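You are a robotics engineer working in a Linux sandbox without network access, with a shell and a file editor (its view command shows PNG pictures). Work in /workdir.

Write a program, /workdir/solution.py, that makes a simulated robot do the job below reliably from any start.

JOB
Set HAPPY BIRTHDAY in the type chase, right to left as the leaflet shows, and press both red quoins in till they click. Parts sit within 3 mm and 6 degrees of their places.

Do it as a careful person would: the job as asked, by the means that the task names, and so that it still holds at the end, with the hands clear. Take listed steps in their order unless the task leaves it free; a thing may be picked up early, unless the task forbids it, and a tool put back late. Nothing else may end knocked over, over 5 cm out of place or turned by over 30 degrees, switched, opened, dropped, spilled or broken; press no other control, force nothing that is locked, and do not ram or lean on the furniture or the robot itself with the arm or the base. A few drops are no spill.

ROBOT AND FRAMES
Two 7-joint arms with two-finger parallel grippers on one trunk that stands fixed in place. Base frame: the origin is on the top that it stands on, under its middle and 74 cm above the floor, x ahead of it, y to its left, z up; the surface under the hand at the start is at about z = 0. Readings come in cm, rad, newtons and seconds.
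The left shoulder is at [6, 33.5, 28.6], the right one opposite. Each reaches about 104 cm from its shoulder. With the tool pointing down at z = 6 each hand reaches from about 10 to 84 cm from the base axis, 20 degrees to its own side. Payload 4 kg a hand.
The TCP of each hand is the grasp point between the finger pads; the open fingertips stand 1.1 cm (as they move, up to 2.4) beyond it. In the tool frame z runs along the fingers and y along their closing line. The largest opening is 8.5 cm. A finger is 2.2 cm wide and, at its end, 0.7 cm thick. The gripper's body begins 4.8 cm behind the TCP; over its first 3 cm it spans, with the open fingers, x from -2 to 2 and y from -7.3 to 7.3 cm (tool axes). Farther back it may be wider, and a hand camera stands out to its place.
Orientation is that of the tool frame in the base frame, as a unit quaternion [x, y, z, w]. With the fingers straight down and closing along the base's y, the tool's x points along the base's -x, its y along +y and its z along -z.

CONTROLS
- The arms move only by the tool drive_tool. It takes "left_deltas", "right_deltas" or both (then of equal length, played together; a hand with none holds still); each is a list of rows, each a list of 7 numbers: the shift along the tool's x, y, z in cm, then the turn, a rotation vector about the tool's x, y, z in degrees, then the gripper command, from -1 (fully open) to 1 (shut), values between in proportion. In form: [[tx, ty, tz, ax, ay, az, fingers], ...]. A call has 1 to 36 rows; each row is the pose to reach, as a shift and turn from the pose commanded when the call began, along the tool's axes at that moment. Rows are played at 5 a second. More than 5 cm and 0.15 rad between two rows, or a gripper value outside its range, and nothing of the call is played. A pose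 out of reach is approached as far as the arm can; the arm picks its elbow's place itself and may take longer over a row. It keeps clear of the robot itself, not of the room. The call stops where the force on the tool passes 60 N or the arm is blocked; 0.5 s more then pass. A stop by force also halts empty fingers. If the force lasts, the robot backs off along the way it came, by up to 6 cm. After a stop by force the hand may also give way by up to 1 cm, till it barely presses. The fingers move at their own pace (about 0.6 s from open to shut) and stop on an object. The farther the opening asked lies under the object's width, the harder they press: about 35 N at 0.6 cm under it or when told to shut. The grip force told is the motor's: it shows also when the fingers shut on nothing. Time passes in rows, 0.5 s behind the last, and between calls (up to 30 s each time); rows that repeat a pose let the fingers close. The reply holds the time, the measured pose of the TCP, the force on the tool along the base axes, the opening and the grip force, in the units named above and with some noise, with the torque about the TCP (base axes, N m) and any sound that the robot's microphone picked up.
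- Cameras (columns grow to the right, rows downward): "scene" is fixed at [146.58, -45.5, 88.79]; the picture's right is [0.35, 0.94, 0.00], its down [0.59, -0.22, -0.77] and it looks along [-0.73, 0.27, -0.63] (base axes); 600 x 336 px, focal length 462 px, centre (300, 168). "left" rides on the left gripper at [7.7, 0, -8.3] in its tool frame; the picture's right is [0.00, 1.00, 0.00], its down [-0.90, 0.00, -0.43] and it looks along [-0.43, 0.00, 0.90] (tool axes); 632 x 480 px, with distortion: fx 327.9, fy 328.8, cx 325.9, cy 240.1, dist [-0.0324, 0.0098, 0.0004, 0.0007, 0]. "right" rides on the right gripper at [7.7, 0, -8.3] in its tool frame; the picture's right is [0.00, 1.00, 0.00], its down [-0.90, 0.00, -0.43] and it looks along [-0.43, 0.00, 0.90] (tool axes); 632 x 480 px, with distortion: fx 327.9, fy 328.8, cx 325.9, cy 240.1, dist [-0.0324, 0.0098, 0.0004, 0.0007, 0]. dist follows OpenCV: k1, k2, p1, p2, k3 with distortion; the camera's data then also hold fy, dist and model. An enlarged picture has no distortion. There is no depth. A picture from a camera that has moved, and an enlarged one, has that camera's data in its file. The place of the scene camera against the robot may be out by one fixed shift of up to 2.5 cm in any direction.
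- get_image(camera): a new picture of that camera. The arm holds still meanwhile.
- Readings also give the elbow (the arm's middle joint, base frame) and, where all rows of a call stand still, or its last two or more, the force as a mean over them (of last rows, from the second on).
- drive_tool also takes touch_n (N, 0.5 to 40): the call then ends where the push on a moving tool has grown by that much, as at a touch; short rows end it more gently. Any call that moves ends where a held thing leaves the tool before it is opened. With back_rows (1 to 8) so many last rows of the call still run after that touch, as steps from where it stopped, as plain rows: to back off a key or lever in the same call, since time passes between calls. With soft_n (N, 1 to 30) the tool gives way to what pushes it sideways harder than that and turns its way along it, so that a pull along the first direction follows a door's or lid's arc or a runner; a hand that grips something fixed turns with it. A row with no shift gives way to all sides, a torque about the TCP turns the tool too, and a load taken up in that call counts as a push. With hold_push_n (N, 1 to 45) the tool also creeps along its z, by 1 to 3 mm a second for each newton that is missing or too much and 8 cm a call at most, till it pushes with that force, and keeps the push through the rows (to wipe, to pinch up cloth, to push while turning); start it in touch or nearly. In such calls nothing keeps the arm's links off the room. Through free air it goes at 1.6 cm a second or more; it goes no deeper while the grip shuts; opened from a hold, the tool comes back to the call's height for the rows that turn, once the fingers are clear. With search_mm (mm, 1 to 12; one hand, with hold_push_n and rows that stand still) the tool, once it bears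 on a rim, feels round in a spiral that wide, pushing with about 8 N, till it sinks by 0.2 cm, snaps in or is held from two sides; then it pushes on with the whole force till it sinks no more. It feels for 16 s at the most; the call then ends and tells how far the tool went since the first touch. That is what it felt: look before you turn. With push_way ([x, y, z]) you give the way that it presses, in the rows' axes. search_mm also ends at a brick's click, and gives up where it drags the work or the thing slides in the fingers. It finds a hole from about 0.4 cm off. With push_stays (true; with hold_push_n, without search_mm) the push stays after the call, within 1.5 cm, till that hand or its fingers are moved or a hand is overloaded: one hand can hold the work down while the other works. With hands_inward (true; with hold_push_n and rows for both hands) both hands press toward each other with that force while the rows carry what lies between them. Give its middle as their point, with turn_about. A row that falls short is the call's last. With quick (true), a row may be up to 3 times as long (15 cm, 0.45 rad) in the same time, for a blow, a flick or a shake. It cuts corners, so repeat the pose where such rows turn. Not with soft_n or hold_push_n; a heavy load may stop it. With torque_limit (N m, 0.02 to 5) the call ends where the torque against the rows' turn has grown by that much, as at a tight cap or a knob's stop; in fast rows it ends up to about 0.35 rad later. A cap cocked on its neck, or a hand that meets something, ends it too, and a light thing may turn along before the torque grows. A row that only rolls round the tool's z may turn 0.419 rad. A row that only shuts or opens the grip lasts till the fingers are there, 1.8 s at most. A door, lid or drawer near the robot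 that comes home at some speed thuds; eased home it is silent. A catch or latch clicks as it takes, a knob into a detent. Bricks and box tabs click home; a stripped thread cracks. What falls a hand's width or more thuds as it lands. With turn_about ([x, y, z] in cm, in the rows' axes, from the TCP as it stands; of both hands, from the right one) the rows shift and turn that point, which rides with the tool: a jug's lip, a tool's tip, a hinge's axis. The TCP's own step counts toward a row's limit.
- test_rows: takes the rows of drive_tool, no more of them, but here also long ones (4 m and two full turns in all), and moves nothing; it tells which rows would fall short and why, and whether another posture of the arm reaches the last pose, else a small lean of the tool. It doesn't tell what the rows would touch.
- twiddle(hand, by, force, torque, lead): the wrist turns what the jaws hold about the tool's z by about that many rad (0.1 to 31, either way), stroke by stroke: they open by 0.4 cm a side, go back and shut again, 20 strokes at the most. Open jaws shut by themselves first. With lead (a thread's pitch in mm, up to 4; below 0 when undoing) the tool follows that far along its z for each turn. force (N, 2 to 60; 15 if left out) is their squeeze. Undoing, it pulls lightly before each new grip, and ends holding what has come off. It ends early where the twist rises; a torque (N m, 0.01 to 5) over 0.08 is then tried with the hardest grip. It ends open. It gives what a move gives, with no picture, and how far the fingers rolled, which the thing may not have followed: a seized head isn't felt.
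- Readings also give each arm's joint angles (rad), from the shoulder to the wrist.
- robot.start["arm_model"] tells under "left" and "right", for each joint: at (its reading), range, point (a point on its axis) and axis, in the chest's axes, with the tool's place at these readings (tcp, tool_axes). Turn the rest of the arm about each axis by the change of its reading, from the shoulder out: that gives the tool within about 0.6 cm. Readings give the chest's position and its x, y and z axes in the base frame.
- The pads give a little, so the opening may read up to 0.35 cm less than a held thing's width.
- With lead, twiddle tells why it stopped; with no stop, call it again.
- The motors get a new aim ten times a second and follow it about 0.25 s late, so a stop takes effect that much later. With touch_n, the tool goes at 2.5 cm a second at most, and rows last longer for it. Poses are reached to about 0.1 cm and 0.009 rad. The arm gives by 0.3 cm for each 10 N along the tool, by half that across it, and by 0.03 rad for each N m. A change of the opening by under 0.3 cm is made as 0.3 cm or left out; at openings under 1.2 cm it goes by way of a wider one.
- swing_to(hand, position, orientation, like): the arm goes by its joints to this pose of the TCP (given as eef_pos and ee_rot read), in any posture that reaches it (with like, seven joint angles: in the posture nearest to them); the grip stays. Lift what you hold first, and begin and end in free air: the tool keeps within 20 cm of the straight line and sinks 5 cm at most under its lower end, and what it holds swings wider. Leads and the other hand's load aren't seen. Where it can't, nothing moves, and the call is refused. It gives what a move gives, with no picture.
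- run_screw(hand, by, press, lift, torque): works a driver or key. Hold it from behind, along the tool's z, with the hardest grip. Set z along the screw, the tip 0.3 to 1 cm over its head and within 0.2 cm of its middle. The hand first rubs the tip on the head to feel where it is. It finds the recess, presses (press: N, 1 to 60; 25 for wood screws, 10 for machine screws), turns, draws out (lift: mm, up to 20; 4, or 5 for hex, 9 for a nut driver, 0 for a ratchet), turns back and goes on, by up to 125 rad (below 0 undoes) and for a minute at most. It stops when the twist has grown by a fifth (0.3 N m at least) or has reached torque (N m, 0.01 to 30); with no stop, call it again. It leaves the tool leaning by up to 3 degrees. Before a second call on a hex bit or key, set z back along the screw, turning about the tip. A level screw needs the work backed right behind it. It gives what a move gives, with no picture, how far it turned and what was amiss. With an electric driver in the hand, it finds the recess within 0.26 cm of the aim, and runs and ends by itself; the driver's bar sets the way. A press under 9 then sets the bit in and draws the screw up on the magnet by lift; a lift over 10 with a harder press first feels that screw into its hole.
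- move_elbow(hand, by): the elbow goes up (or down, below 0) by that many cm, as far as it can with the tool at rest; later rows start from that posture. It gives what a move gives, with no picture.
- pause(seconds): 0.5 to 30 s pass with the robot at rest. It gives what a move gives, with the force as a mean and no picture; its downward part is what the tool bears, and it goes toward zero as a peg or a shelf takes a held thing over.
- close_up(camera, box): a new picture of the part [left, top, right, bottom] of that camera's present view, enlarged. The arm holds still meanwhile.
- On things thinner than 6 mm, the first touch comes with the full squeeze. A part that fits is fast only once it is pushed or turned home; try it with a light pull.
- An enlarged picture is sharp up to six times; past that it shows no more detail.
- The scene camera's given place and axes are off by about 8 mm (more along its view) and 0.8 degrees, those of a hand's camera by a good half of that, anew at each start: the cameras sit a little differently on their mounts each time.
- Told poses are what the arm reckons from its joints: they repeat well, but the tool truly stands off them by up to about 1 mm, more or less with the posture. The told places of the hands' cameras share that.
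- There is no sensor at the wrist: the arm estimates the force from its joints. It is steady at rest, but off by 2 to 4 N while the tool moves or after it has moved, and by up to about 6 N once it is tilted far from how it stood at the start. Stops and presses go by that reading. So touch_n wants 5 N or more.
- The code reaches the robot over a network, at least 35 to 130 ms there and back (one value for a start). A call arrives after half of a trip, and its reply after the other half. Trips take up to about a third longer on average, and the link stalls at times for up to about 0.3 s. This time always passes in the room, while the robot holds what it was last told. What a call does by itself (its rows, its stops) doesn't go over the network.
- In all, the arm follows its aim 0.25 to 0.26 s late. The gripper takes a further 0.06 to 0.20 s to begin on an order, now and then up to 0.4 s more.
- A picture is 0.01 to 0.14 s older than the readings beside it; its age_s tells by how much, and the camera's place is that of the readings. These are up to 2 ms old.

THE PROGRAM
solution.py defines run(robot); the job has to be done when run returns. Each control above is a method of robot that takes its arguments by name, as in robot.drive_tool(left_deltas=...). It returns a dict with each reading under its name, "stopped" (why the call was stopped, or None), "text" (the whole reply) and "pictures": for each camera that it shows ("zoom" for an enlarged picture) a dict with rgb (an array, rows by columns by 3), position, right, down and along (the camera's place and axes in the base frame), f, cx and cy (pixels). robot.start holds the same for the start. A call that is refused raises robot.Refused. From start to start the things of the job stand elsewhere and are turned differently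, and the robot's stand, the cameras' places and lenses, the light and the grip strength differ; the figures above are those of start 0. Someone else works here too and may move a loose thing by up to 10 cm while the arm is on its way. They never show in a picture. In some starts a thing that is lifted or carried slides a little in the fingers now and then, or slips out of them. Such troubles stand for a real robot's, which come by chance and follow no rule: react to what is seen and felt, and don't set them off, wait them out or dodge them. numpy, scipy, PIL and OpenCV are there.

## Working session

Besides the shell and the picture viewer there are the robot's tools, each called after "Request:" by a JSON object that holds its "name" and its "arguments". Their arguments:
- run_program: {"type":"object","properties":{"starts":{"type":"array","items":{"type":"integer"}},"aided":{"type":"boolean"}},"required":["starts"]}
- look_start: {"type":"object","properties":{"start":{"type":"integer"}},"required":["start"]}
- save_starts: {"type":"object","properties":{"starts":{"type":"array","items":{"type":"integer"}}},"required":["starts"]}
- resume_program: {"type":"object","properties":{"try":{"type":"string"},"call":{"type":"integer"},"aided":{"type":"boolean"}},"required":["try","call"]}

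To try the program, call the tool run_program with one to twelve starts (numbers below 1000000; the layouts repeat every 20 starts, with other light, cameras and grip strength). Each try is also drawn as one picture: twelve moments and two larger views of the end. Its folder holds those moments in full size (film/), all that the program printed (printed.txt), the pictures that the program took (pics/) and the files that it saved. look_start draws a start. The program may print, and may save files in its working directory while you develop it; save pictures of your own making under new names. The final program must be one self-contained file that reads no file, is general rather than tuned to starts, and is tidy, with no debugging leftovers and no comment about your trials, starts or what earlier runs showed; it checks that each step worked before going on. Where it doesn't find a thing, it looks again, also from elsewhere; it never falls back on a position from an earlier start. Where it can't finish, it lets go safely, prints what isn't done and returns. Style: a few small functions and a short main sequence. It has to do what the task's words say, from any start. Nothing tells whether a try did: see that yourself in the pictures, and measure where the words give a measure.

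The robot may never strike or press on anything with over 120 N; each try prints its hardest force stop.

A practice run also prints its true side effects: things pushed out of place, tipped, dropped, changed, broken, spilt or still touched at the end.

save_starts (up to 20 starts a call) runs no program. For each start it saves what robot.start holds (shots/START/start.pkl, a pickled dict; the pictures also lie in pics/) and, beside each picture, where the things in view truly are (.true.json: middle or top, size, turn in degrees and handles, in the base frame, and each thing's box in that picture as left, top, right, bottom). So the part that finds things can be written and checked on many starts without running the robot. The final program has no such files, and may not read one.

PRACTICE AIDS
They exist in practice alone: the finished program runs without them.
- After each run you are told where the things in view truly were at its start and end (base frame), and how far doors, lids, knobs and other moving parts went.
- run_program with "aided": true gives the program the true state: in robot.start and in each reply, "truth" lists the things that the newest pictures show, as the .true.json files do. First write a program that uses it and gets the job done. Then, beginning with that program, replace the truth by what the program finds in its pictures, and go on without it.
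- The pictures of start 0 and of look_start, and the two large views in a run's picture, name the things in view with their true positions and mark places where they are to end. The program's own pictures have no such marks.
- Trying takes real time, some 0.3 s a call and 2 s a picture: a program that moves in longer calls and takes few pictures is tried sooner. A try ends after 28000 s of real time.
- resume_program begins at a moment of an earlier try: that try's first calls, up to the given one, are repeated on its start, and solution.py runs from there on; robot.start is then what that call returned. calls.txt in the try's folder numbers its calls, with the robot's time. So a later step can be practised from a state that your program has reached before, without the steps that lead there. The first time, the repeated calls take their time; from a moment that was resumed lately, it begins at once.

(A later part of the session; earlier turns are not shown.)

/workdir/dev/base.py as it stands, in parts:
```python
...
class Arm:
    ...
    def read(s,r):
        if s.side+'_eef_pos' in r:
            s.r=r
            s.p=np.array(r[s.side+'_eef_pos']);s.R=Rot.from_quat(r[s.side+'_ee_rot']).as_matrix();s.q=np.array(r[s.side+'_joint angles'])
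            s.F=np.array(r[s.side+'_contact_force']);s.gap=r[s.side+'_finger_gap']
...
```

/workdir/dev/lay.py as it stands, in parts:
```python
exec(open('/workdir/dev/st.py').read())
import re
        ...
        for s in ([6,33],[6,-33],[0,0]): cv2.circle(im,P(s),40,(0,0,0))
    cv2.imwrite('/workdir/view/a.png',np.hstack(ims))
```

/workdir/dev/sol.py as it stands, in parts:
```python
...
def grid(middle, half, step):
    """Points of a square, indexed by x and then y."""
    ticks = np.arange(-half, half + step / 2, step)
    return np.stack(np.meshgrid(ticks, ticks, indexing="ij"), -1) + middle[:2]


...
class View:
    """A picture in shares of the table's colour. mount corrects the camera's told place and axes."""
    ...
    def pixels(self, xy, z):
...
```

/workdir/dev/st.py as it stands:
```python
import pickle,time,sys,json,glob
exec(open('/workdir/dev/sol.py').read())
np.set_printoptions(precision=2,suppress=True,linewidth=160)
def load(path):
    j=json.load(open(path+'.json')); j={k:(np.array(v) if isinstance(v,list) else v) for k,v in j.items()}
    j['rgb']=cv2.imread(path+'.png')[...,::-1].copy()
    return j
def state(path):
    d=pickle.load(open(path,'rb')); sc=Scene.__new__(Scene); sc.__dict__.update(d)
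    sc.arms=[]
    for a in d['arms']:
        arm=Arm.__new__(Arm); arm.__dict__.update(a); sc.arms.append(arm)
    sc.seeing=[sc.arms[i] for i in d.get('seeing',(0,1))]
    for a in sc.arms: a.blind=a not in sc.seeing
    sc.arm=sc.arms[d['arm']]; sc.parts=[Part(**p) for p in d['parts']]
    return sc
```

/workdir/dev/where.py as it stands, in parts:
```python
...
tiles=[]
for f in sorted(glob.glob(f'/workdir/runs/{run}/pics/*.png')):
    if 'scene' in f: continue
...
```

```bash
cd /workdir && dev/lg 046_start13 | grep -v "aim_camera\|measure_chase\|verify\|TEXT\|darkest" | awk -F'[][]' '{split($2,a," "); if (a[1]>=320 && a[1]<=360) print}' | cut -c1-260 | head -30; dev/lg 046_start13 all | awk -F'[][]' '{split($2,a," "); if (a[1]>=330 && a[1]<=343) print}' | grep "swing\|drive" | cut -c1-200; echo; dev/lg 046_start13 | grep -n "take_stray\|'h block'" | cut -c1-200 | head -20
```

```text
[ 325  523.8   356] > take_stray  None[17.86  2.39 21.8 ]b0.0m1.00 (G(right tw0 ln60 sh0.71 pl1.2 fetch) G(right tw180 ln-30 sh-0.71 pl1.2 fetch) G(left tw0 ln60 sh0.71 pl1.2 fetch) G(left tw180 ln-30 sh-0.71 pl1.2 fetch
[ 327  528.4   358] < hover_over (G(right tw180 ln-30 sh-0.71 pl1.2 fetch) None[17.86  2.39 21.8 ]b-0.4m1.00) 
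[ 327  528.4   358] > take  G(right tw180 ln-30 sh-0.71 pl1.2 fetch) None[17.86  2.39 21.8 ]b-0.4m1.00
[ 333  535.9   363] > put_down 
[ 335  540.3   367]   REFUSED swing_to right [16.86 -0.13  7.32] it found no way there; nothing moved
[ 336  540.3   367]   REFUSED swing_to right [17.37 -0.38  7.32] it found no way there; nothing moved
[ 337  540.3   367]   REFUSED swing_to right [16.73  7.29  7.32] it found no way there; nothing moved
[ 338  540.3   368]   REFUSED swing_to right [17.37  7.12  7.32] it found no way there; nothing moved
[ 339  540.3   368]   REFUSED swing_to right [14.66 11.64  7.32] it found no way there; nothing moved
[ 341  545.2   374]   REFUSED swing_to right [ 52.42 -44.06  18.77] it found no way there; nothing moved
[ 342  547.6   376] TROUBLE the part slipped out of the fingers [15.74 -4.11 32.61]
[ 344  549.1   377]   TRUTH [('h block', [8.2, -27.0, 0.9], 104.0, 90), ('red quoin', [22.0, 12.2, 1.0], 90.0, 90)]
[ 348  553.9   381] < look_down None None[ 31.16 -35.9    0.  ]b0.0m1.00[2.8 2.8] None[ 40.62 -19.4    0.  ]b0.0m1.00[2.8 2.8] None[ 22.02  12.18 -91.12]b0.0m0.03[1.94 2.34] TRUE []
[ 350  556.5   383] < look_down None None[ 31.16 -35.9    0.  ]b0.0m1.00[2.8 2.8] None[ 40.62 -19.4    0.  ]b0.0m1.00[2.8 2.8] None[ 22.02  12.18 -91.12]b0.0m0.03[1.94 2.34] TRUE [('a block', [31.8, -7.8, 2.0], -90.0, 0)
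[ 350  556.5   383] > seek 
[ 355  559.4   388] < look_down None[ 40.27 -19.08  10.62]b0.0m1.00 None[ 22.02  12.18 -91.12]b0.0m0.03[1.94 2.34] None[ 40.27 -19.08  10.62]b0.0m1.00[2.17 2.56] TRUE [('red quoin', [40.3, -19.1, 1.0], -169.0, 0)]
[ 355  559.4   388] > seek 
[ 359  561.8   391] < look_down None[ 40.26 -19.11  11.31]b0.0m1.00 None[ 22.02  12.18 -91.12]b0.0m0.03[1.94 2.34] None[ 40.26 -19.11  11.31]b0.0m1.00[2.15 2.54] TRUE [('red quoin', [40.3, -19.1, 1.0], -169.0, 0)]
[ 359  561.8   391] > recover  None[ 40.26 -19.11  11.31]b0.0m1.00
[ 330  532.3   360]     drive r [19.2   2.92  2.73] at [ 0.   -0.02 -0.04] F [-0.4 -1.3  0.1] gap 3.24  t7
[ 331  533.5   361]     drive r [19.2   2.92  2.73] at [ 0.   -0.01 -0.02] F [-0.5 -1.1  0.6] gap 1.84  
[ 332  534.7   362]     drive r [19.2   2.92  2.73] at [ 0.   -0.02 -0.02] F [-0.4 -1.2  0.3] gap 1.84  
[ 333  535.9   363]     drive r [19.2   2.92  7.53] at [ 0.   -0.06  0.  ] F [ 0.2 -1.3 -0.8] gap 1.84  
[ 334  540.3   367]     swing r [16.53 -0.94  8.1 ] err [ 0.   -0.02 -0.04] q [ 1.26  0.91  0.01  1.49  0.01  1.47 -1.65] gap 1.84 F [-0.5 -3.2  0. ]
[ 335  540.3   367]   REFUSED swing_to right [16.86 -0.13  7.32] it found no way there; nothing moved
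[ 335  540.3   367]     swing r [16.53 -0.94  8.1 ] err [ 0.   -0.02 -0.04] q [ 1.26  0.91  0.01  1.49  0.01  1.47 -1.65] gap 1.84 F [-0.5 -3.2  0. ]
[ 336  540.3   367]   REFUSED swing_to right [17.37 -0.38  7.32] it found no way there; nothing moved
[ 336  540.3   367]     swing r [16.53 -0.94  8.1 ] err [ 0.   -0.02 -0.04] q [ 1.26  0.91  0.01  1.49  0.01  1.47 -1.65] gap 1.84 F [-0.5 -3.2  0. ]
[ 337  540.3   367]   REFUSED swing_to right [16.73  7.29  7.32] it found no way there; nothing moved
[ 337  540.3   367]     swing r [16.53 -0.94  8.1 ] err [ 0.   -0.02 -0.04] q [ 1.26  0.91  0.01  1.49  0.01  1.47 -1.65] gap 1.84 F [-0.5 -3.2  0. ]
[ 338  540.3   368]   REFUSED swing_to right [17.37  7.12  7.32] it found no way there; nothing moved
[ 338  540.3   368]     swing r [16.53 -0.94  8.1 ] err [ 0.   -0.02 -0.04] q [ 1.26  0.91  0.01  1.49  0.01  1.47 -1.65] gap 1.84 F [-0.5 -3.2  0. ]
[ 339  540.3   368]   REFUSED swing_to right [14.66 11.64  7.32] it found no way there; nothing moved
[ 339  540.3   368]     swing r [16.53 -0.94  8.1 ] err [ 0.   -0.02 -0.04] q [ 1.26  0.91  0.01  1.49  0.01  1.47 -1.65] gap 1.84 F [-0.5 -3.2  0. ]
[ 340  545.2   374]     swing r [15.66 -4.04 24.02] err [-0.03 -0.04  0.06] q [ 1.26  0.61  0.01  1.5   0.01  1.77 -1.64] gap 1.84 F [-0.5 -2.3  0.5]
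[ 341  545.2   374]   REFUSED swing_to right [ 52.42 -44.06  18.77] it found no way there; nothing moved
[ 341  545.2   374]     swing r [15.66 -4.04 24.02] err [-0.03 -0.04  0.06] q [ 1.26  0.61  0.01  1.5   0.01  1.77 -1.64] gap 1.84 F [-0.5 -2.3  0.5]
[ 342  547.6   376]   TEXT swing_to ['heard: thud', 'stopped (right hand): the held thing left the tool; the commanded pose is now the measured one']

23:[  53  105.8    59]   TRUTH [('h block', [29.4, 9.7, 1.2], 100.0, 0)]
34:[  83  141.4    87]   TRUTH [('h block', [31.8, -8.9, 2.4], -91.0, 54)]
46:[  91  148.7    94] > take_stray  None[ 31.81  -8.89 -90.09]b1.8m1.00
109:[ 283  466.0   310]   TRUTH [('h block', [17.9, 2.4, 1.2], -67.0, 90), ('red quoin', [26.2, 0.5, 2.3], -166.0, 90)]
128:[ 294  474.8   320] > take_stray  None[ 26.22   0.41 -90.13]b1.8m1.00
147:[ 325  523.8   356] > take_stray  None[17.86  2.39 21.8 ]b0.0m1.00 (G(right tw0 ln60 sh0.71 pl1.2 fetch) G(right tw180 ln-30 sh-0.71 pl1.2 fetch) G(left tw0 ln60 sh0.71 pl1.2 fetch) G(left tw180 l
159:[ 344  549.1   377]   TRUTH [('h block', [8.2, -27.0, 0.9], 104.0, 90), ('red quoin', [22.0, 12.2, 1.0], 90.0, 90)]
233:[ 548  875.3   600]   TRUTH [('t block', [26.2, -14.0, 3.2], -89.0, 39), ('h block', [8.2, -27.0, 0.9], 104.0, 90), ('red quoin', [22.0, 12.2, 1.0], 90.0, 90)]
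257:[ 558  891.8   611] > take_stray  None[ 26.22 -13.97  90.  ]b1.8m1.00
273:[ 591  949.5   648] > take_stray  None[22.04 12.14 90.  ]b0.0m1.00 (G(right tw0 ln60 sh0.59 pl1.2 fetch) G(right tw180 ln-30 sh-0.59 pl1.2 fetch) G(left tw0 ln60 sh0.59 pl1.2 fetch) G(left tw180 l
299:[ 632 1043.7   705] > take_stray  None[17.36  0.29 67.38]b0.0m1.00 (G(right tw0 ln60 sh0.68 pl1.2 fetch) G(right tw180 ln-30 sh-0.68 pl1.2 fetch) G(left tw0 ln60 sh0.68 pl1.2 fetch) G(left tw180 l
331:[ 691 1143.3   769] < look_down None[  8.21 -27.19  14.04]b0.0m1.00 None[  8.21 -27.19  14.04]b0.0m1.00[2.79 2.25] TRUE [('h block', [8.2, -27.0, 0.9], 104.0, 90)]
345:[ 705 1145.9   772] < look_down None[  8.17 -27.19  14.04]b0.0m1.00 None[  8.17 -27.19  14.04]b0.0m1.00[2.77 2.23] TRUE [('h block', [8.2, -27.0, 0.9], 104.0, 90)]
354:[ 707 1156.7   777] > take_stray  None[  8.17 -27.19  14.04]b0.0m1.00
377:[ 732 1195.0   799] < look_down None[  8.21 -27.22  14.04]b0.0m1.00 None[  8.21 -27.22  14.04]b0.0m1.00[2.79 2.23] TRUE [('h block', [8.2, -27.0, 0.9], 104.0, 90)]
490:[ 795 1265.5   853] < look_down None[  8.18 -27.21  14.04]b0.0m1.00 None[  8.18 -27.21  14.04]b0.0m1.00[2.81 2.23] TRUE [('h block', [8.2, -27.0, 0.9], 104.0, 90)]
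502:[ 798 1268.5   855] > take_stray  None[  8.18 -27.21  14.04]b0.0m1.00
530:[ 823 1298.8   872] < look_down None[  8.2  -27.2   14.04]b0.0m1.00 None[  8.2  -27.2   14.04]b0.0m1.00[2.77 2.23] TRUE [('h block', [8.2, -27.0, 0.9], 104.0, 90)]
619:[ 872 1352.2   913] < look_down None[  8.2  -27.19  14.04]b0.0m1.00 None[  8.2  -27.19  14.04]b0.0m1.00[2.77 2.23] TRUE [('h block', [8.2, -27.0, 0.9], 104.0, 90)]
629:[ 874 1363.1   917] > take_stray  None[  8.2  -27.19  14.04]b0.0m1.00
```

```bash
cd /workdir && dev/lg 046_start1/ | grep -v "aim_camera\|measure_chase\|TEXT\|darkest" | head -90 | cut -c1-250
```

```text
(no output)
```

```bash
cd /workdir && cat > dev/l2 <<'E'
#!/bin/bash
# l2 RUNDIR FROM TO [all]
awk -F'[][]' -v a=$2 -v b=$3 '{split($2,x," "); if (x[1]>=a && x[1]<=b) print}' /workdir/runs/$1/log.txt | if [ -n "$4" ]; then cat; else grep -v "  drive \|  swing \|read_block\|aim_camera\|measure_chase\|TEXT\|darkest\|REFUSED\|> seek"; fi | cut -c1-${W:-230}
E
chmod +x dev/l2; dev/l2 046_start1 30 240 | grep -v "> take \|> put_down"
```

```text
[  34   58.6    38] < look_down None None[52.32  7.56  0.  ]b0.0m1.00[2.8 2.8] None[ 55.82 -28.69   0.  ]b0.0m1.00[2.8 2.8] None[59.07  9.81  0.  ]b0.0m1.00[2.8 2.8] None[ 67.32 -14.44   0.  ]b0.0m1.00[2.8 2.8] None[ 72.32 -10.94 
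[  37   64.0    41] < look_down None None[52.32  7.56  0.  ]b0.0m1.00[2.8 2.8] None[ 55.82 -28.69   0.  ]b0.0m1.00[2.8 2.8] None[59.07  9.81  0.  ]b0.0m1.00[2.8 2.8] None[ 67.32 -14.44   0.  ]b0.0m1.00[2.8 2.8] None[ 72.32 -10.94 
[  42   67.1    47] < look_down None None[ 55.82 -28.69   0.  ]b0.0m1.00[2.8 2.8] None[ 67.32 -14.44   0.  ]b0.0m1.00[2.8 2.8] None[ 72.32 -10.94   0.  ]b0.0m1.00[2.8 2.8] None[ 73.82 -15.44   0.  ]b0.0m1.00[2.8 2.8] None[ 79.57 -
[  42   67.1    47] > bring  H
[  44   75.2    49] < hover_over (G(right tw180 ln0 sh0.33 pl1.1 direct) H[ 52.34   6.92 109.15]b0.0m0.05) 
[  57   93.0    62] DROP H at [-7.35 -3.23]
[  57   93.0    62] TROUBLE the part slipped out of the fingers (on purpose) [49.14 -9.81  9.12]
[  59   94.6    63]   TRUTH [('h block', [46.1, -11.3, 3.0], -92.0, 90)]
[  63   98.9    66] < look_down None None[ 67.32 -14.44   0.  ]b0.0m1.00[2.8 2.8] None[ 72.32 -10.94   0.  ]b0.0m1.00[2.8 2.8] None[ 73.82 -15.44   0.  ]b0.0m1.00[2.8 2.8] None[ 79.57 -17.44   0.  ]b0.0m1.00[2.8 2.8] None[82.57  5
[  65  101.2    68] < look_down None None[ 72.32 -10.94   0.  ]b0.0m1.00[2.8 2.8] None[ 73.82 -15.44   0.  ]b0.0m1.00[2.8 2.8] None[ 79.57 -17.44   0.  ]b0.0m1.00[2.8 2.8] None[82.57  5.81  0.  ]b0.0m1.00[2.8 2.8] None[83.82 -0.19
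[  67  103.6    70] < look_down None[ 46.19 -11.27  90.  ]b1.8m1.00 None[ 72.32 -10.94   0.  ]b0.0m1.00[2.8 2.8] None[ 73.82 -15.44   0.  ]b0.0m1.00[2.8 2.8] None[ 79.57 -17.44   0.  ]b0.0m1.00[2.8 2.8] None[82.57  5.81  0.  ]b0.0
[  67  103.6    70] > recover  None[ 46.19 -11.27  90.  ]b1.8m1.00
[  67  103.6    70] > take_stray  None[ 46.19 -11.27  90.  ]b1.8m1.00
[  69  108.4    73] < hover_over (G(right tw90 ln0 sh0.00 pl1.2 fetch) None[ 46.19 -11.27  90.  ]b0.8m1.00) 
[  87  128.4    88] < look_down None None[82.57  5.81  0.  ]b0.0m1.00[2.8 2.8] None[83.82 -0.19  0.  ]b0.0m1.00[2.8 2.8] None[ 46.95 -17.81   0.  ]b0.0m1.00[2.8 2.8] None[ 78.8  -17.78  81.25]b0.0m1.00[1.92 1.35] TRUE [('h block',
[  87  128.4    88] > bring  H
[  89  136.5    91] < hover_over (G(right tw180 ln0 sh0.33 pl1.1 direct) H[ 67.25 -14.99  73.67]b0.0m0.04) 
[  98  144.9    97] > set_part  G(right tw180 ln0 sh0.33 pl1.1 direct)
[ 102  154.0   105] < lower_into_slot 4.00 asked 4.00 sideways -0.01
[ 107  160.3   109]   verify H[59.79 -3.13  0.2 ]b0.8m0.07 [-0.02  0.03  0.  ]
[ 107  160.3   109] < set_part None ends [3.76 8.08]
[ 107  160.3   109] > bring  A
[ 109  166.3   112] < hover_over (G(right tw0 ln0 sh-0.23 pl1.1 direct) A[ 59.05   9.04 -89.74]b0.0m0.02) 
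[ 118  174.7   117] > set_part  G(right tw0 ln0 sh-0.23 pl1.1 direct)
[ 122  184.2   125] < lower_into_slot 2.04 asked 2.04 sideways -0.01
[ 127  189.9   129]   verify A[57.83 -3.17 -0.13]b0.8m0.07 [-0. -0. -0.]
[ 127  189.9   129] < set_part None ends [1.72 8.08]
[ 127  189.9   129] > bring  P
[ 129  193.9   131] < hover_over (G(right tw180 ln0 sh0.43 pl1.1 direct) P[ 26.87   8.32 176.14]b0.0m0.04) 
[ 142  214.2   148] DROP P at [9.65 1.94]
[ 142  214.2   148] TROUBLE the part slipped out of the fingers (on purpose) [63.59 -4.03  9.08]
[ 144  215.8   149]   TRUTH [('h block', [47.0, -18.0, 1.2], -112.0, 90), ('p block', [62.4, -2.7, 2.6], -79.0, 90), ('h block', [59.7, -3.2, 2.0], 0.0, 0)]
[ 147  219.9   152]   verify H[59.78 -3.18  0.01]b0.8m0.12 [ 0.02  0.01 -0.  ]
[ 147  219.9   152]   verify A[57.76 -3.19  0.93]b0.8m0.11 [-0.06  0.01  0.01]
[ 147  219.9   152] < look_down None[62.47 -2.77 45.  ]b1.8m1.00 None[82.57  5.81  0.  ]b0.0m1.00[2.8 2.8] None[83.82 -0.19  0.  ]b0.0m1.00[2.8 2.8] None[ 79.9  -18.03   0.  ]b0.0m1.00[2.8 2.8] None[ 46.4  -18.28   0.  ]b0.0m1.00[
[ 150  222.2   154]   verify H[59.73 -3.16  0.08]b0.8m0.10 [ 0.01  0.02 -0.  ]
[ 150  222.2   154]   verify A[57.76 -3.17 -0.23]b0.8m0.12 [-0.02  0.02 -0.01]
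[ 150  222.2   154] < look_down None None[82.57  5.81  0.  ]b0.0m1.00[2.8 2.8] None[83.82 -0.19  0.  ]b0.0m1.00[2.8 2.8] None[ 79.9  -18.03   0.  ]b0.0m1.00[2.8 2.8] None[40.3   2.87  0.  ]b0.0m1.00[2.8 2.8] None[62.52 -2.78 47.73
[ 152  224.9   156]   verify H[59.79 -3.15  0.16]b0.8m0.15 [0.02 0.01 0.  ]
[ 152  224.9   156]   verify A[57.78 -3.15  0.74]b0.8m0.11 [-0.04  0.01  0.01]
[ 152  224.9   156] < look_down None[62.51 -2.74 47.49]b1.8m1.00 None[82.57  5.81  0.  ]b0.0m1.00[2.8 2.8] None[83.82 -0.19  0.  ]b0.0m1.00[2.8 2.8] None[ 79.9  -18.03   0.  ]b0.0m1.00[2.8 2.8] None[40.3   2.87  0.  ]b0.0m1.00[2.8
[ 152  224.9   156] > recover  None[62.51 -2.74 47.49]b1.8m1.00
[ 152  224.9   156] > take_stray  None[62.51 -2.74 47.49]b1.8m1.00
[ 154  229.7   159] < hover_over (G(right tw90 ln0 sh0.00 pl1.2 fetch) None[62.51 -2.74 47.49]b2.15m1.00) 
[ 159  236.3   163] TROUBLE the part couldn't be gripped and lifted [62.53 -2.71  5.66]
[ 164  240.6   166]   verify H[59.5  -3.15  0.55]b0.8m0.18 [-0.26 -0.    0.01]
[ 164  240.6   166]   verify A[57.54 -3.13 -0.98]b0.8m0.13 [-0.28  0.02 -0.02]
[ 164  240.6   166] < look_down None[62.06 -3.38 48.37]b1.8m1.00 None[82.57  5.81  0.  ]b0.0m1.00[2.8 2.8] None[83.82 -0.19  0.  ]b0.0m1.00[2.8 2.8] None[ 79.9  -18.03   0.  ]b0.0m1.00[2.8 2.8] None[40.3   2.87  0.  ]b0.0m1.00[2.8
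[ 167  243.3   169]   verify H[59.52 -3.17  0.2 ]b0.8m0.14 [-0.25 -0.01  0.  ]
[ 167  243.3   169]   verify A[57.57 -3.14 -1.49]b0.8m0.14 [-0.26  0.03 -0.03]
[ 167  243.3   169] < look_down None None[82.57  5.81  0.  ]b0.0m1.00[2.8 2.8] None[83.82 -0.19  0.  ]b0.0m1.00[2.8 2.8] None[ 79.9  -18.03   0.  ]b0.0m1.00[2.8 2.8] None[40.3   2.87  0.  ]b0.0m1.00[2.8 2.8] None[62.14 -3.41 45.  
[ 170  245.9   172]   verify H[59.52 -3.14  1.21]b0.8m0.22 [-0.27  0.01  0.02]
[ 170  245.9   172]   verify A[57.56 -3.13 -0.32]b0.8m0.12 [-0.29  0.02 -0.01]
[ 170  245.9   172] < look_down None[62.09 -3.37 47.73]b1.8m1.00 None[82.57  5.81  0.  ]b0.0m1.00[2.8 2.8] None[83.82 -0.19  0.  ]b0.0m1.00[2.8 2.8] None[ 79.9  -18.03   0.  ]b0.0m1.00[2.8 2.8] None[40.3   2.87  0.  ]b0.0m1.00[2.8
[ 170  245.9   172] > recover  None[62.09 -3.37 47.73]b1.8m1.00
[ 170  245.9   172] > take_stray  None[62.09 -3.37 47.73]b1.8m1.00
[ 172  250.5   175] < hover_over (G(right tw90 ln0 sh0.00 pl1.2 fetch) None[62.09 -3.37 47.73]b2.15m1.00) 
[ 177  256.6   178] TROUBLE the part couldn't be gripped and lifted [62.03 -3.39  5.67]
[ 182  260.9   182]   verify H[60.31 -2.65  3.08]b0.8m1.00 [0.54 0.49 0.05]
[ 182  260.9   182]   verify A[57.73 -3.55 -9.99]b0.8m1.00 [-0.09 -0.41 -0.18]
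[ 182  260.9   182] < look_down None[61.59 -4.02 48.01]b1.8m1.00 None[82.57  5.81  0.  ]b0.0m1.00[2.8 2.8] None[83.82 -0.19  0.  ]b0.0m1.00[2.8 2.8] None[ 79.9  -18.03   0.  ]b0.0m1.00[2.8 2.8] None[40.3   2.87  0.  ]b0.0m1.00[2.8
[ 185  263.5   185]   verify H[60.36 -2.76  1.25]b0.8m1.00 [0.6  0.39 0.02]
[ 185  263.5   185]   verify A[ 57.85  -3.04 -16.4 ]b0.8m1.00 [ 0.03  0.11 -0.29]
[ 185  263.5   185] < look_down None None[82.57  5.81  0.  ]b0.0m1.00[2.8 2.8] None[83.82 -0.19  0.  ]b0.0m1.00[2.8 2.8] None[ 79.9  -18.03   0.  ]b0.0m1.00[2.8 2.8] None[40.3   2.87  0.  ]b0.0m1.00[2.8 2.8] None[61.65 -4.01 48.01
[ 188  265.9   187]   verify H[59.94 -2.74  3.69]b0.8m1.00 [0.19 0.4  0.06]
[ 188  265.9   187]   verify A[57.73 -3.53 -9.53]b0.8m1.00 [-0.08 -0.39 -0.17]
[ 188  265.9   187] < look_down None[57.83 -3.15  0.08]b1.8m1.00 None[82.57  5.81  0.  ]b0.0m1.00[2.8 2.8] None[83.82 -0.19  0.  ]b0.0m1.00[2.8 2.8] None[ 79.9  -18.03   0.  ]b0.0m1.00[2.8 2.8] None[40.3   2.87  0.  ]b0.0m1.00[2.8
[ 188  265.9   187] > recover  None[57.83 -3.15  0.08]b1.8m1.00
[ 188  265.9   187] > take_stray  None[57.83 -3.15  0.08]b1.8m1.00
[ 190  271.4   190] < hover_over (G(right tw180 ln0 sh0.00 pl1.2 fetch) None[57.83 -3.15  0.08]b2.15m1.00) 
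[ 195  277.7   193] TROUBLE the part couldn't be gripped and lifted [57.83 -3.12  5.68]
[ 200  282.2   196]   verify H[60.02 -2.76  5.81]b0.8m1.00 [0.25 0.41 0.1 ]
[ 200  282.2   196]   verify A[57.76 -3.5  -8.88]b0.8m1.00 [-0.06 -0.33 -0.16]
[ 200  282.2   197] < look_down None[57.87 -3.17  0.07]b1.8m1.00 None[82.57  5.81  0.  ]b0.0m1.00[2.8 2.8] None[83.82 -0.19  0.  ]b0.0m1.00[2.8 2.8] None[ 79.9  -18.03   0.  ]b0.0m1.00[2.8 2.8] None[40.3   2.87  0.  ]b0.0m1.00[2.8
[ 203  284.6   199]   verify H[60.3  -2.83  2.1 ]b0.8m1.00 [0.58 0.34 0.03]
[ 203  284.6   199]   verify A[ 57.77  -3.32 -10.81]b0.8m1.00 [-0.02 -0.14 -0.19]
[ 203  284.6   199] < look_down None None[82.57  5.81  0.  ]b0.0m1.00[2.8 2.8] None[83.82 -0.19  0.  ]b0.0m1.00[2.8 2.8] None[ 79.9  -18.03   0.  ]b0.0m1.00[2.8 2.8] None[40.3   2.87  0.  ]b0.0m1.00[2.8 2.8] None[61.62 -4.05 48.01
[ 206  287.0   202]   verify H[60.01 -2.76  4.7 ]b0.8m1.00 [0.24 0.41 0.08]
[ 206  287.0   202]   verify A[57.76 -3.46 -7.88]b0.8m1.00 [-0.06 -0.27 -0.14]
[ 206  287.0   202] < look_down None[57.88 -3.18  0.08]b1.8m1.00 None[82.57  5.81  0.  ]b0.0m1.00[2.8 2.8] None[83.82 -0.19  0.  ]b0.0m1.00[2.8 2.8] None[ 79.9  -18.03   0.  ]b0.0m1.00[2.8 2.8] None[40.3   2.87  0.  ]b0.0m1.00[2.8
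[ 206  287.0   202] > recover  None[57.88 -3.18  0.08]b1.8m1.00
[ 206  287.0   202] > fish_out  None[57.88 -3.18  0.08]b1.8m1.00
[ 206  287.0   206] TROUBLE no way was found to take the part [52.72 -3.16 16.97]
[ 209  292.7   209]   verify H[60.4  -2.75 -3.24]b0.8m1.00 [ 0.65  0.4  -0.06]
[ 209  292.7   209]   verify A[ 57.76  -3.59 -13.62]b0.8m1.00 [-0.05 -0.44 -0.24]
[ 209  292.7   210] < look_down None None[82.57  5.81  0.  ]b0.0m1.00[2.8 2.8] None[83.82 -0.19  0.  ]b0.0m1.00[2.8 2.8] None[ 79.9  -18.03   0.  ]b0.0m1.00[2.8 2.8] None[40.3   2.87  0.  ]b0.0m1.00[2.8 2.8] None[61.67 -4.07 48.01
[ 212  295.1   212]   verify H[60.27 -2.83  2.46]b0.8m1.00 [0.53 0.34 0.04]
[ 212  295.1   212]   verify A[ 57.84  -3.02 -17.11]b0.8m1.00 [ 0.04  0.15 -0.3 ]
[ 212  295.1   212] < look_down None None[82.57  5.81  0.  ]b0.0m1.00[2.8 2.8] None[83.82 -0.19  0.  ]b0.0m1.00[2.8 2.8] None[ 79.9  -18.03   0.  ]b0.0m1.00[2.8 2.8] None[40.3   2.87  0.  ]b0.0m1.00[2.8 2.8] None[61.66 -4.05 45.  
[ 215  297.5   215]   verify H[59.97 -2.75  3.51]b0.8m1.00 [0.21 0.41 0.06]
[ 215  297.5   215]   verify A[57.74 -3.55 -9.48]b0.8m1.00 [-0.08 -0.38 -0.17]
[ 215  297.5   215] < look_down None[57.89 -3.17  0.06]b1.8m1.00 None[82.57  5.81  0.  ]b0.0m1.00[2.8 2.8] None[83.82 -0.19  0.  ]b0.0m1.00[2.8 2.8] None[ 79.9  -18.03   0.  ]b0.0m1.00[2.8 2.8] None[40.3   2.87  0.  ]b0.0m1.00[2.8
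[ 215  297.5   215] > recover  None[57.89 -3.17  0.06]b1.8m1.00
[ 215  297.5   215] > fish_out  None[57.89 -3.17  0.06]b1.8m1.00
[ 215  297.5   218] TROUBLE no way was found to take the part [52.75 -3.15 16.94]
[ 218  303.2   222]   verify H[60.4  -2.76 -2.89]b0.8m1.00 [ 0.65  0.41 -0.05]
[ 218  303.2   222]   verify A[ 57.78  -3.62 -14.2 ]b0.8m1.00 [-0.04 -0.44 -0.25]
[ 218  303.2   223] < look_down None None[82.57  5.81  0.  ]b0.0m1.00[2.8 2.8] None[83.82 -0.19  0.  ]b0.0m1.00[2.8 2.8] None[ 79.9  -18.03   0.  ]b0.0m1.00[2.8 2.8] None[40.3   2.87  0.  ]b0.0m1.00[2.8 2.8] None[61.71 -4.09 48.01
[ 221  305.5   225]   verify H[60.33 -2.84  1.2 ]b0.8m1.00 [0.59 0.34 0.02]
[ 221  305.5   225]   verify A[ 57.83  -3.22 -14.55]b0.8m1.00 [ 0.03 -0.04 -0.26]
[ 221  305.5   225] < look_down None None[82.57  5.81  0.  ]b0.0m1.00[2.8 2.8] None[83.82 -0.19  0.  ]b0.0m1.00[2.8 2.8] None[ 79.9  -18.03   0.  ]b0.0m1.00[2.8 2.8] None[40.3   2.87  0.  ]b0.0m1.00[2.8 2.8] None[61.64 -4.05 48.37
[ 224  307.9   228]   verify H[59.97 -2.74  3.58]b0.8m1.00 [0.21 0.42 0.06]
[ 224  307.9   228]   verify A[57.73 -3.56 -9.22]b0.8m1.00 [-0.09 -0.41 -0.16]
[ 224  307.9   228] < look_down None[57.89 -3.16  0.11]b1.8m1.00 None[82.57  5.81  0.  ]b0.0m1.00[2.8 2.8] None[83.82 -0.19  0.  ]b0.0m1.00[2.8 2.8] None[ 79.9  -18.03   0.  ]b0.0m1.00[2.8 2.8] None[40.3   2.87  0.  ]b0.0m1.00[2.8
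[ 224  307.9   228] > recover  None[57.89 -3.16  0.11]b1.8m1.00
[ 224  307.9   228] > fish_out  None[57.89 -3.16  0.11]b1.8m1.00
[ 224  307.9   231] TROUBLE no way was found to take the part [52.72 -3.16 16.97]
[ 227  313.6   235]   verify H[60.31 -2.74 -1.69]b0.8m1.00 [ 0.55  0.43 -0.03]
[ 227  313.6   235]   verify A[ 57.78  -3.61 -14.19]b0.8m1.00 [-0.05 -0.44 -0.25]
[ 227  313.6   235] < look_down None None[82.57  5.81  0.  ]b0.0m1.00[2.8 2.8] None[83.82 -0.19  0.  ]b0.0m1.00[2.8 2.8] None[ 79.9  -18.03   0.  ]b0.0m1.00[2.8 2.8] None[40.3   2.87  0.  ]b0.0m1.00[2.8 2.8] None[61.7 -4.1 45. ]b1
[ 230  316.0   238]   verify H[60.23 -2.84  4.8 ]b0.8m1.00 [0.48 0.34 0.08]
[ 230  316.0   238]   verify A[ 57.8   -3.34 -11.04]b0.8m1.00 [-0.01 -0.16 -0.19]
[ 230  316.0   238] < look_down None None[82.57  5.81  0.  ]b0.0m1.00[2.8 2.8] None[83.82 -0.19  0.  ]b0.0m1.00[2.8 2.8] None[ 79.9  -18.03   0.  ]b0.0m1.00[2.8 2.8] None[40.3   2.87  0.  ]b0.0m1.00[2.8 2.8] None[61.64 -4.05 48.37
[ 233  318.5   241]   verify H[59.99 -2.73  5.21]b0.8m1.00 [0.23 0.42 0.09]
[ 233  318.5   241]   verify A[57.72 -3.6  -9.99]b0.8m1.00 [-0.1  -0.44 -0.18]
[ 233  318.5   241] < look_down None[57.88 -3.16  0.08]b1.8m1.00 None[82.57  5.81  0.  ]b0.0m1.00[2.8 2.8] None[83.82 -0.19  0.  ]b0.0m1.00[2.8 2.8] None[ 79.9  -18.03   0.  ]b0.0m1.00[2.8 2.8] None[40.3   2.87  0.  ]b0.0m1.00[2.8
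[ 233  318.5   241] > recover  None[57.88 -3.16  0.08]b1.8m1.00
[ 233  318.5   241] > fish_out  None[57.88 -3.16  0.08]b1.8m1.00
[ 235  322.9   243] < hover_over (G(right tw180 ln0 sh0.60 pl0.6 fetch) None[57.88 -3.16  0.08]b1.8m1.00) 
```

```bash
cd /workdir && dev/l2 046_start1 154 177 all | grep drive | cut -c1-150; cat > dev/crop.py <<'E'
import sys,glob
exec(open('/workdir/dev/st.py').read())
# crop.py RUN x y z half N...: top views about a spot from the pictures nearest to those calls
run=sys.argv[1]; x,y,z,half=map(float,sys.argv[2:6]); fs=sorted(f for f in glob.glob(f'/workdir/runs/{run}/pics/*.png') if 'scene' not in f and 'zoom' not in f)
ims=[]
for n in map(int,sys.argv[6:]):
    f=min(fs,key=lambda f:abs(int(f.split('/')[-1].split('_')[0])-n)); p=load(f[:-4]); v=View(p,np.zeros(6))
    at=(v.pixels(grid(np.array([x,y]),half,half/190)[::-1,::-1],z)-.5).astype(np.float32)
    im=cv2.remap(p['rgb'][...,::-1].copy(),at,None,cv2.INTER_CUBIC); cv2.putText(im,f.split('/')[-1],(5,20),0,.6,(0,255,255),2); ims.append(im)
ims+=[0*ims[0]]*(-len(ims)%4)
cv2.imwrite('/workdir/view/a.png',np.vstack([np.hstack(ims[i:i+4]) for i in range(0,len(ims),4)]))
E
python3 dev/crop.py 046_start1 58.5 -4 2.5 7 147 164 182 203 246 260 300 380
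```

```text
[ 154  229.7   159]     drive r [62.51 -2.74 10.5 ] at [ 0.    0.02 -0.04] F [0.5 0.8 0.8] gap 4.91  
[ 155  230.7   160]     drive r [62.51 -2.74 10.5 ] at [ 0.    0.01 -0.05] F [0.5 0.6 0.9] gap 3.94  
[ 156  231.9   160]     drive r [62.51 -2.74  7.7 ] at [ 0.01  0.   -0.04] F [ 0.2 -0.1  0.8] gap 3.94  
[ 157  233.7   161]     drive r [62.51 -2.74  5.7 ] at [0.   0.03 0.02] F [0.5 0.3 1.3] gap 3.94  t7
[ 158  234.9   162]     drive r [62.51 -2.74  5.7 ] at [0.04 0.03 0.11] F [0.1 1.5 3.1] gap 0.0  
[ 159  236.3   163]     drive r [62.51 -2.74  5.7 ] at [ 0.02  0.03 -0.04] F [0.1 1.1 0.6] gap 3.86  
[ 160  237.3   163]     drive r [62.51 -2.74  9.2 ] at [-0.03  0.    0.02] F [ 0.7  0.3 -0.5] gap 3.86  
[ 162  240.6   165]     drive r [58.   -0.09 17.01] at [0.01 0.   0.02] F [ 0.3  1.3 -1.5] gap 8.5  
[ 172  250.5   175]     drive r [62.09 -3.37 10.5 ] at [-0.04 -0.01 -0.01] F [0.7 0.4 0. ] gap 4.84  
[ 173  251.5   175]     drive r [62.09 -3.37 10.5 ] at [-0.03 -0.01 -0.01] F [ 0.8  0.4 -0.2] gap 3.82  
[ 174  252.5   176]     drive r [62.09 -3.37  7.7 ] at [-0.02 -0.03  0.04] F [ 0.8 -0.2  1.5] gap 3.82  
[ 175  254.1   176]     drive r [62.09 -3.37  5.7 ] at [ 0.03  0.01 -0.06] F [0.5 0.1 1.3] gap 3.82  t7
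[ 176  255.4   177]     drive r [62.09 -3.37  5.7 ] at [0.06 0.04 0.12] F [0.8 1.4 3.1] gap 0.0  
[ 177  256.6   178]     drive r [62.09 -3.37  5.7 ] at [-0.06 -0.02 -0.03] F [0.5 0.4 0.7] gap 3.86  
```

View /workdir/view/a.png

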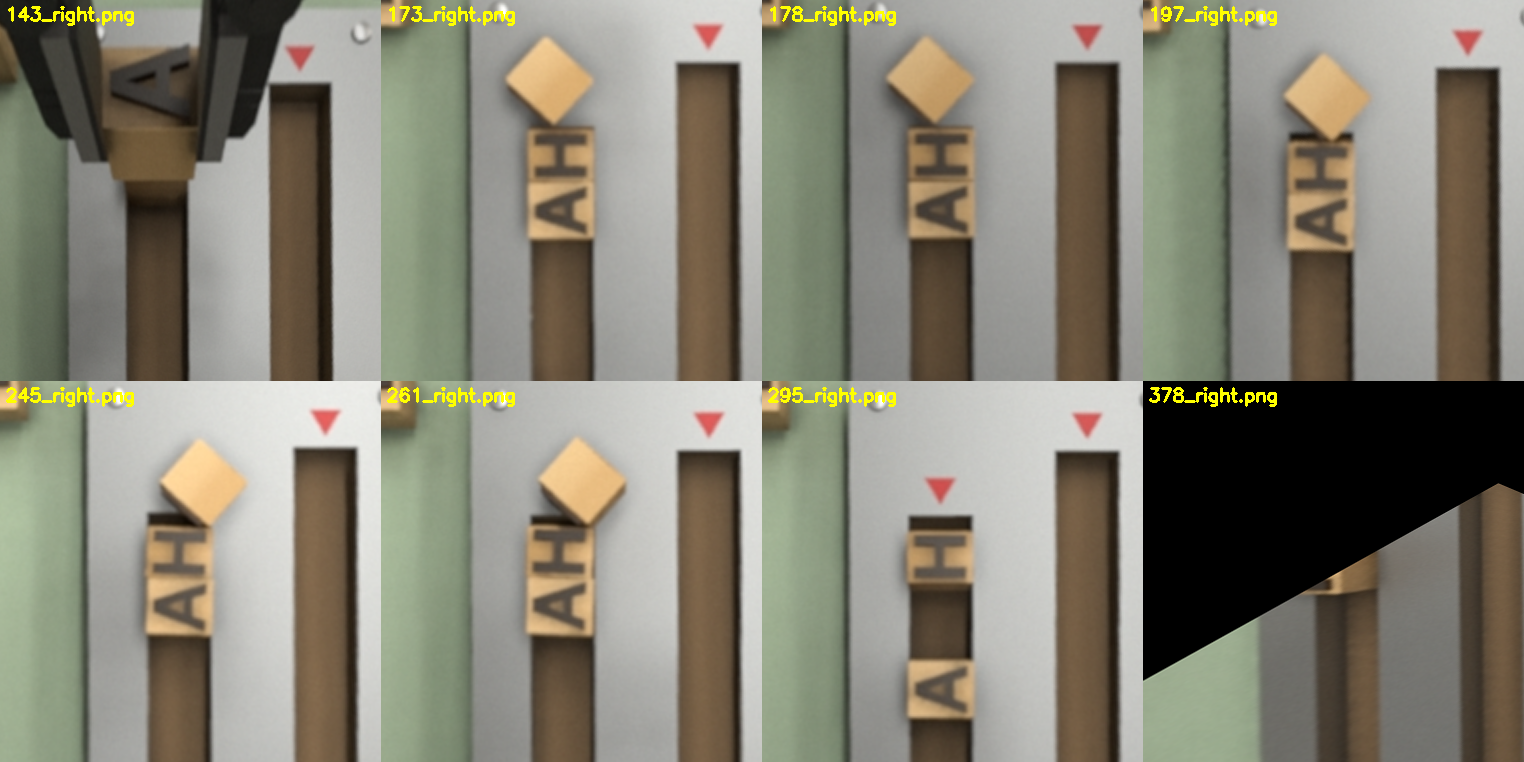

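```bash
cd /workdir && W=150 dev/l2 046_start1 280 410 | grep -v "> take \|> put_down\|look_down" | head -40; dev/l2 046_start1 373 385 | grep -c look_down; ls runs/046_start1/pics | sed -n '150,400p' | grep "^3[89]\|^40" | grep png | tr '\n' ' '; ls runs/046_start1/*.pkl | tr '\n' ' '; echo; W=170 dev/l2 046_start5 0 2000 | grep "DROP\|TRUTH\|TROUBLE\|> recover" | grep -v purpose | head -40
```

```text
[ 300  411.8   314] > recover  None[ 59.55 -18.    50.19]b0.0m1.00
[ 308  436.0   327] > take_stray  None[ 59.55 -18.    50.19]b0.0m1.00 (G(right tw90 ln60 sh0.72 pl1.2 fetch) G(right tw270 ln-30 sh-0.72 pl1.2 fetch) 
[ 310  443.6   330] < hover_over (G(right tw270 ln-30 sh-0.72 pl1.2 fetch) None[ 59.55 -18.    50.19]b-0.4m1.00) 
[ 330  471.0   354] > recover  None[ 47.03 -17.84  67.38]b0.0m1.00
[ 338  493.6   366] > take_stray  None[ 47.03 -17.84  67.38]b0.0m1.00 (G(right tw90 ln60 sh0.73 pl1.2 fetch) G(right tw270 ln-30 sh-0.73 pl1.2 fetch) 
[ 340  500.5   370] < hover_over (G(right tw270 ln-30 sh-0.73 pl1.2 fetch) None[ 47.03 -17.84  67.38]b-0.4m1.00) 
[ 356  526.4   390] > bring  H
[ 358  535.3   394] < hover_over (G(right tw0 ln0 sh-0.33 pl1.1 direct) H[  43.58  -17.51 -112.72]b0.0m0.04) 
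[ 367  543.7   400] > set_part  G(right tw0 ln0 sh-0.33 pl1.1 direct)
[ 372  553.2   408] TROUBLE the part didn't go into the slot [58.77 -3.23  6.57]
[ 389  572.2   424] > bring  H
[ 391  577.4   426] < hover_over (G(right tw0 ln0 sh-0.33 pl1.1 direct) H[ 62.19 -20.5   -0.14]b0.0m0.05) 
[ 400  585.9   432] > set_part  G(right tw0 ln0 sh-0.33 pl1.1 direct)
[ 405  590.9   437] TROUBLE the part didn't go into the slot [58.77 -3.23  6.59]
1
396_right.png 397_zoom.png 401_right.png 402_zoom.png runs/046_start1/state142.pkl runs/046_start1/state159.pkl runs/046_start1/state177.pkl runs/046_start1/state195.pkl runs/046_start1/state206.pkl runs/046_start1/state215.pkl runs/046_start1/state224.pkl runs/046_start1/state372.pkl runs/046_start1/state405.pkl runs/046_start1/state436.pkl runs/046_start1/state467.pkl runs/046_start1/state496.pkl runs/046_start1/state525.pkl runs/046_start1/state554.pkl runs/046_start1/state57.pkl runs/046_start1/state583.pkl runs/046_start1/state612.pkl runs/046_start1/state641.pkl runs/046_start1/state654.pkl 
[  67  137.6    78] DROP H at [-3.5   5.67]
[  69  139.2    79]   TRUTH [('h block', [42.3, -1.1, 1.2], -171.0, 180)]
[ 165  278.2   175] DROP A at [ 7.36 -5.2 ]
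[ 167  279.8   176]   TRUTH [('h block', [42.3, -1.1, 1.2], -171.0, 180), ('h block', [31.8, -9.7, 2.0], -89.0, 0), ('a block', [18.0, -15.1, 1.2], 60.0, 90)]
[ 188  298.7   197] > recover  None[42.03 -2.53 77.47]b0.0m1.00
[ 224  368.2   247] > recover  None[ 18.14 -15.07  60.26]b0.0m1.00
[ 259  436.7   294] > recover  None[15.74 -0.41 69.23]b0.0m1.00
[ 277  502.9   324] TROUBLE the part couldn't be gripped and lifted [14.38  0.17  7.17]
[ 342  601.9   401] DROP P at [0.43 3.26]
[ 344  603.4   402]   TRUTH [('h block', [16.2, 1.0, 0.9], 166.0, 90), ('a block', [15.4, -1.4, 1.0], 167.0, 90), ('p block', [29.8, -4.5, 2.6], 1.0, 90)]
[ 354  612.0   411] > recover  None[29.76 -4.58 82.41]b1.8m1.00
[ 411  691.9   475] > recover  None[15.75 -0.29 69.86]b0.0m1.00
[ 437  762.5   521] > recover  None[ 6.29 -4.27 25.71]b0.0m1.00
[ 453  802.5   543] TROUBLE the part couldn't be gripped and lifted [ 6.1  -3.89  6.03]
[ 467  820.6   557] > recover  None[49.35 32.05 59.04]b0.0m1.00
[ 567  987.0   667] DROP quoin at [-4.98  2.64]
[ 569  988.5   668]   TRUTH [('red quoin', [32.0, -0.3, 2.7], 69.0, 49)]
[ 579  997.0   677] > recover  None[ 32.    -0.05 -89.99]b1.8m1.00
[ 753 1257.7   855] DROP R at [-5.57 -0.19]
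[ 755 1259.2   856]   TRUTH [('r block', [26.0, 0.1, 2.2], 177.0, 90), ('red quoin', [17.0, -0.7, 1.2], 113.0, 45), ('red quoin', [31.8, -0.4, 1.8], -90.0, 0)]
[ 766 1268.1   866] > recover  None[ 26.21  -0.19 -90.11]b1.8m1.00
[ 775 1283.4   875] TROUBLE the part slipped out of the fingers [26.21 -0.17  9.22]
[ 777 1284.9   877]   TRUTH [('h block', [5.2, -4.7, 1.2], -63.0, 180), ('r block', [26.2, 0.1, 6.4], -170.0, 90), ('red quoin', [17.0, -0.7, 1.2], 113.0, 45)]
[ 802 1304.2   903] > recover  None[ 6.29 -4.36 26.57]b0.0m1.00
[ 817 1334.9   919] TROUBLE the part couldn't be gripped and lifted [ 6.68 -4.14  7.  ]
[ 829 1345.2   930] > recover  None[21.35 -2.03  8.13]b0.0m1.00
[ 847 1369.2   949] > recover  None[16.95  6.93  8.13]b0.0m1.00
[ 961 1545.6  1077] > recover  None[ 6.18 -4.53 26.57]b0.0m1.00
[ 976 1575.0  1093] TROUBLE the part couldn't be gripped and lifted [ 6.52 -4.35  6.95]
[ 989 1584.8  1104] > recover  None[16.52  0.56 26.57]b0.0m1.00
[1018 1656.8  1149] > recover  None[15.91  4.76 78.69]b0.0m1.00
[1033 1693.4  1172] > recover  None[ 6.25 -4.33 26.57]b0.0m1.00
[1049 1727.4  1191] TROUBLE the part couldn't be gripped and lifted [ 6.06 -3.99  6.85]
[1098 1810.0  1251] > recover  None[ 6.21 -4.39 26.57]b0.0m1.00
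[1119 1844.3  1270] TROUBLE the part couldn't be gripped and lifted [ 6.04 -4.05  7.73]
[1239 2063.0  1419] TROUBLE the H couldn't be set: the part couldn't be gripped and lifted [37.51 49.35 17.04]
```

```bash
cd /workdir && W=200 dev/l2 046_start5 188 260 | grep "take_stray\|hover_over\|put_down" | cut -c1-130; W=140 dev/l2 046_start5 196 250 all | grep "drive" | grep "t6\|t7"; dev/l2 046_start5 0 2000 all | grep -c REFUSED;  for r in runs/046_* runs/02[4-9]_*; do echo -n "$(basename $r):$(grep -c REFUSED $r/log.txt)/$(grep -c '> take_stray' $r/log.txt) "; done; ls runs/046_start5/pics | grep "^2[0-9][0-9].*png" | tr '\n' ' '; ls runs/046_start1/pics | grep "^\(39\|4[0-4]\).*png" | tr '\n' ' '
```

```text
[ 194  318.3   207] > take_stray  None[42.03 -2.53 77.47]b0.0m1.00 (G(right tw90 ln60 sh0.83 pl1.2 fetch) G(right tw270 ln-30 sh-0
[ 197  324.1   210] < hover_over (G(left tw270 ln-30 sh-0.83 pl1.2 fetch) None[42.03 -2.53 77.47]b-0.4m1.00) 
[ 203  335.7   218] > put_down 
[ 232  396.4   261] > take_stray  None[ 18.14 -15.07  60.26]b0.0m1.00 (G(right tw270 ln60 sh0.73 pl1.2 fetch) G(right tw450 ln-30 
[ 234  398.6   262] < hover_over (G(left tw450 ln-30 sh-0.73 pl1.2 fetch) None[ 18.14 -15.07  60.26]b-0.4m1.00) 
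[ 240  405.8   266] > put_down 
[ 200  327.8   212]     drive l [40.49 -2.18  2.73] at [ 0.03 -0.04 -0.01] F [-0.9 -0.7  0.8] gap 7.03  t7
[ 208  350.3   233]     drive l [17.26 -0.56  1.52] at [ 0.02 -0.07  0.48] F [-1.2  1.5 -2.1] gap 4.81 TOUCH t6
[ 237  402.3   263]     drive l [ 19.41 -15.8    2.73] at [ 0.03 -0.02  0.03] F [-1.6  1.4 -0.6] gap 3.4  t7
[ 246  422.4   282]     drive l [56.79 31.69  1.52] at [0.04 0.   1.19] F [-1.9  0.2  0.7] gap 2.04 TOUCH t6
33
046_start1:0/8 046_start13:101/11 046_start19:1/20 046_start4:29/11 046_start5:33/16 046_start9:1/13 024_start102:1/0 024_start104:0/0 024_start111:7/0 024_start119:87/0 025_start124:0/0 025_start125:1/0 025_start126:1/0 025_start127:0/0 025_start128:3/0 025_start129:0/0 025_start133:0/0 025_start134:0/0 025_start135:0/0 025_start136:0/0 026_start140:1/0 026_start141:0/0 026_start142:0/0 026_start143:0/0 026_start150:0/0 026_start151:0/0 026_start152:1/0 026_start157:0/0 026_start158:0/0 026_start159:0/0 027_start144:4/14 027_start145:4/16 027_start149:3/34 027_start155:0/37 027_start156:305/28 027_start179:4/14 028_start149:1/4 029_start155:2/4 200_left.png 201_zoom.png 202_zoom.png 204_left.png 205_zoom.png 209_left.png 210_zoom.png 213_left.png 214_zoom.png 216_left.png 219_left.png 221_left.png 242_left.png 243_zoom.png 244_zoom.png 248_right.png 249_zoom.png 251_right.png 252_zoom.png 253_zoom.png 256_right.png 258_right.png 262_left.png 283_left.png 284_zoom.png 286_left.png 287_zoom.png 288_zoom.png 290_left.png 291_zoom.png 295_right.png 297_right.png 396_right.png 397_zoom.png 401_right.png 402_zoom.png 411_right.png 425_right.png 426_zoom.png 428_right.png 429_zoom.png 431_right.png 432_zoom.png 435_right.png 436_zoom.png 445_right.png 
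```

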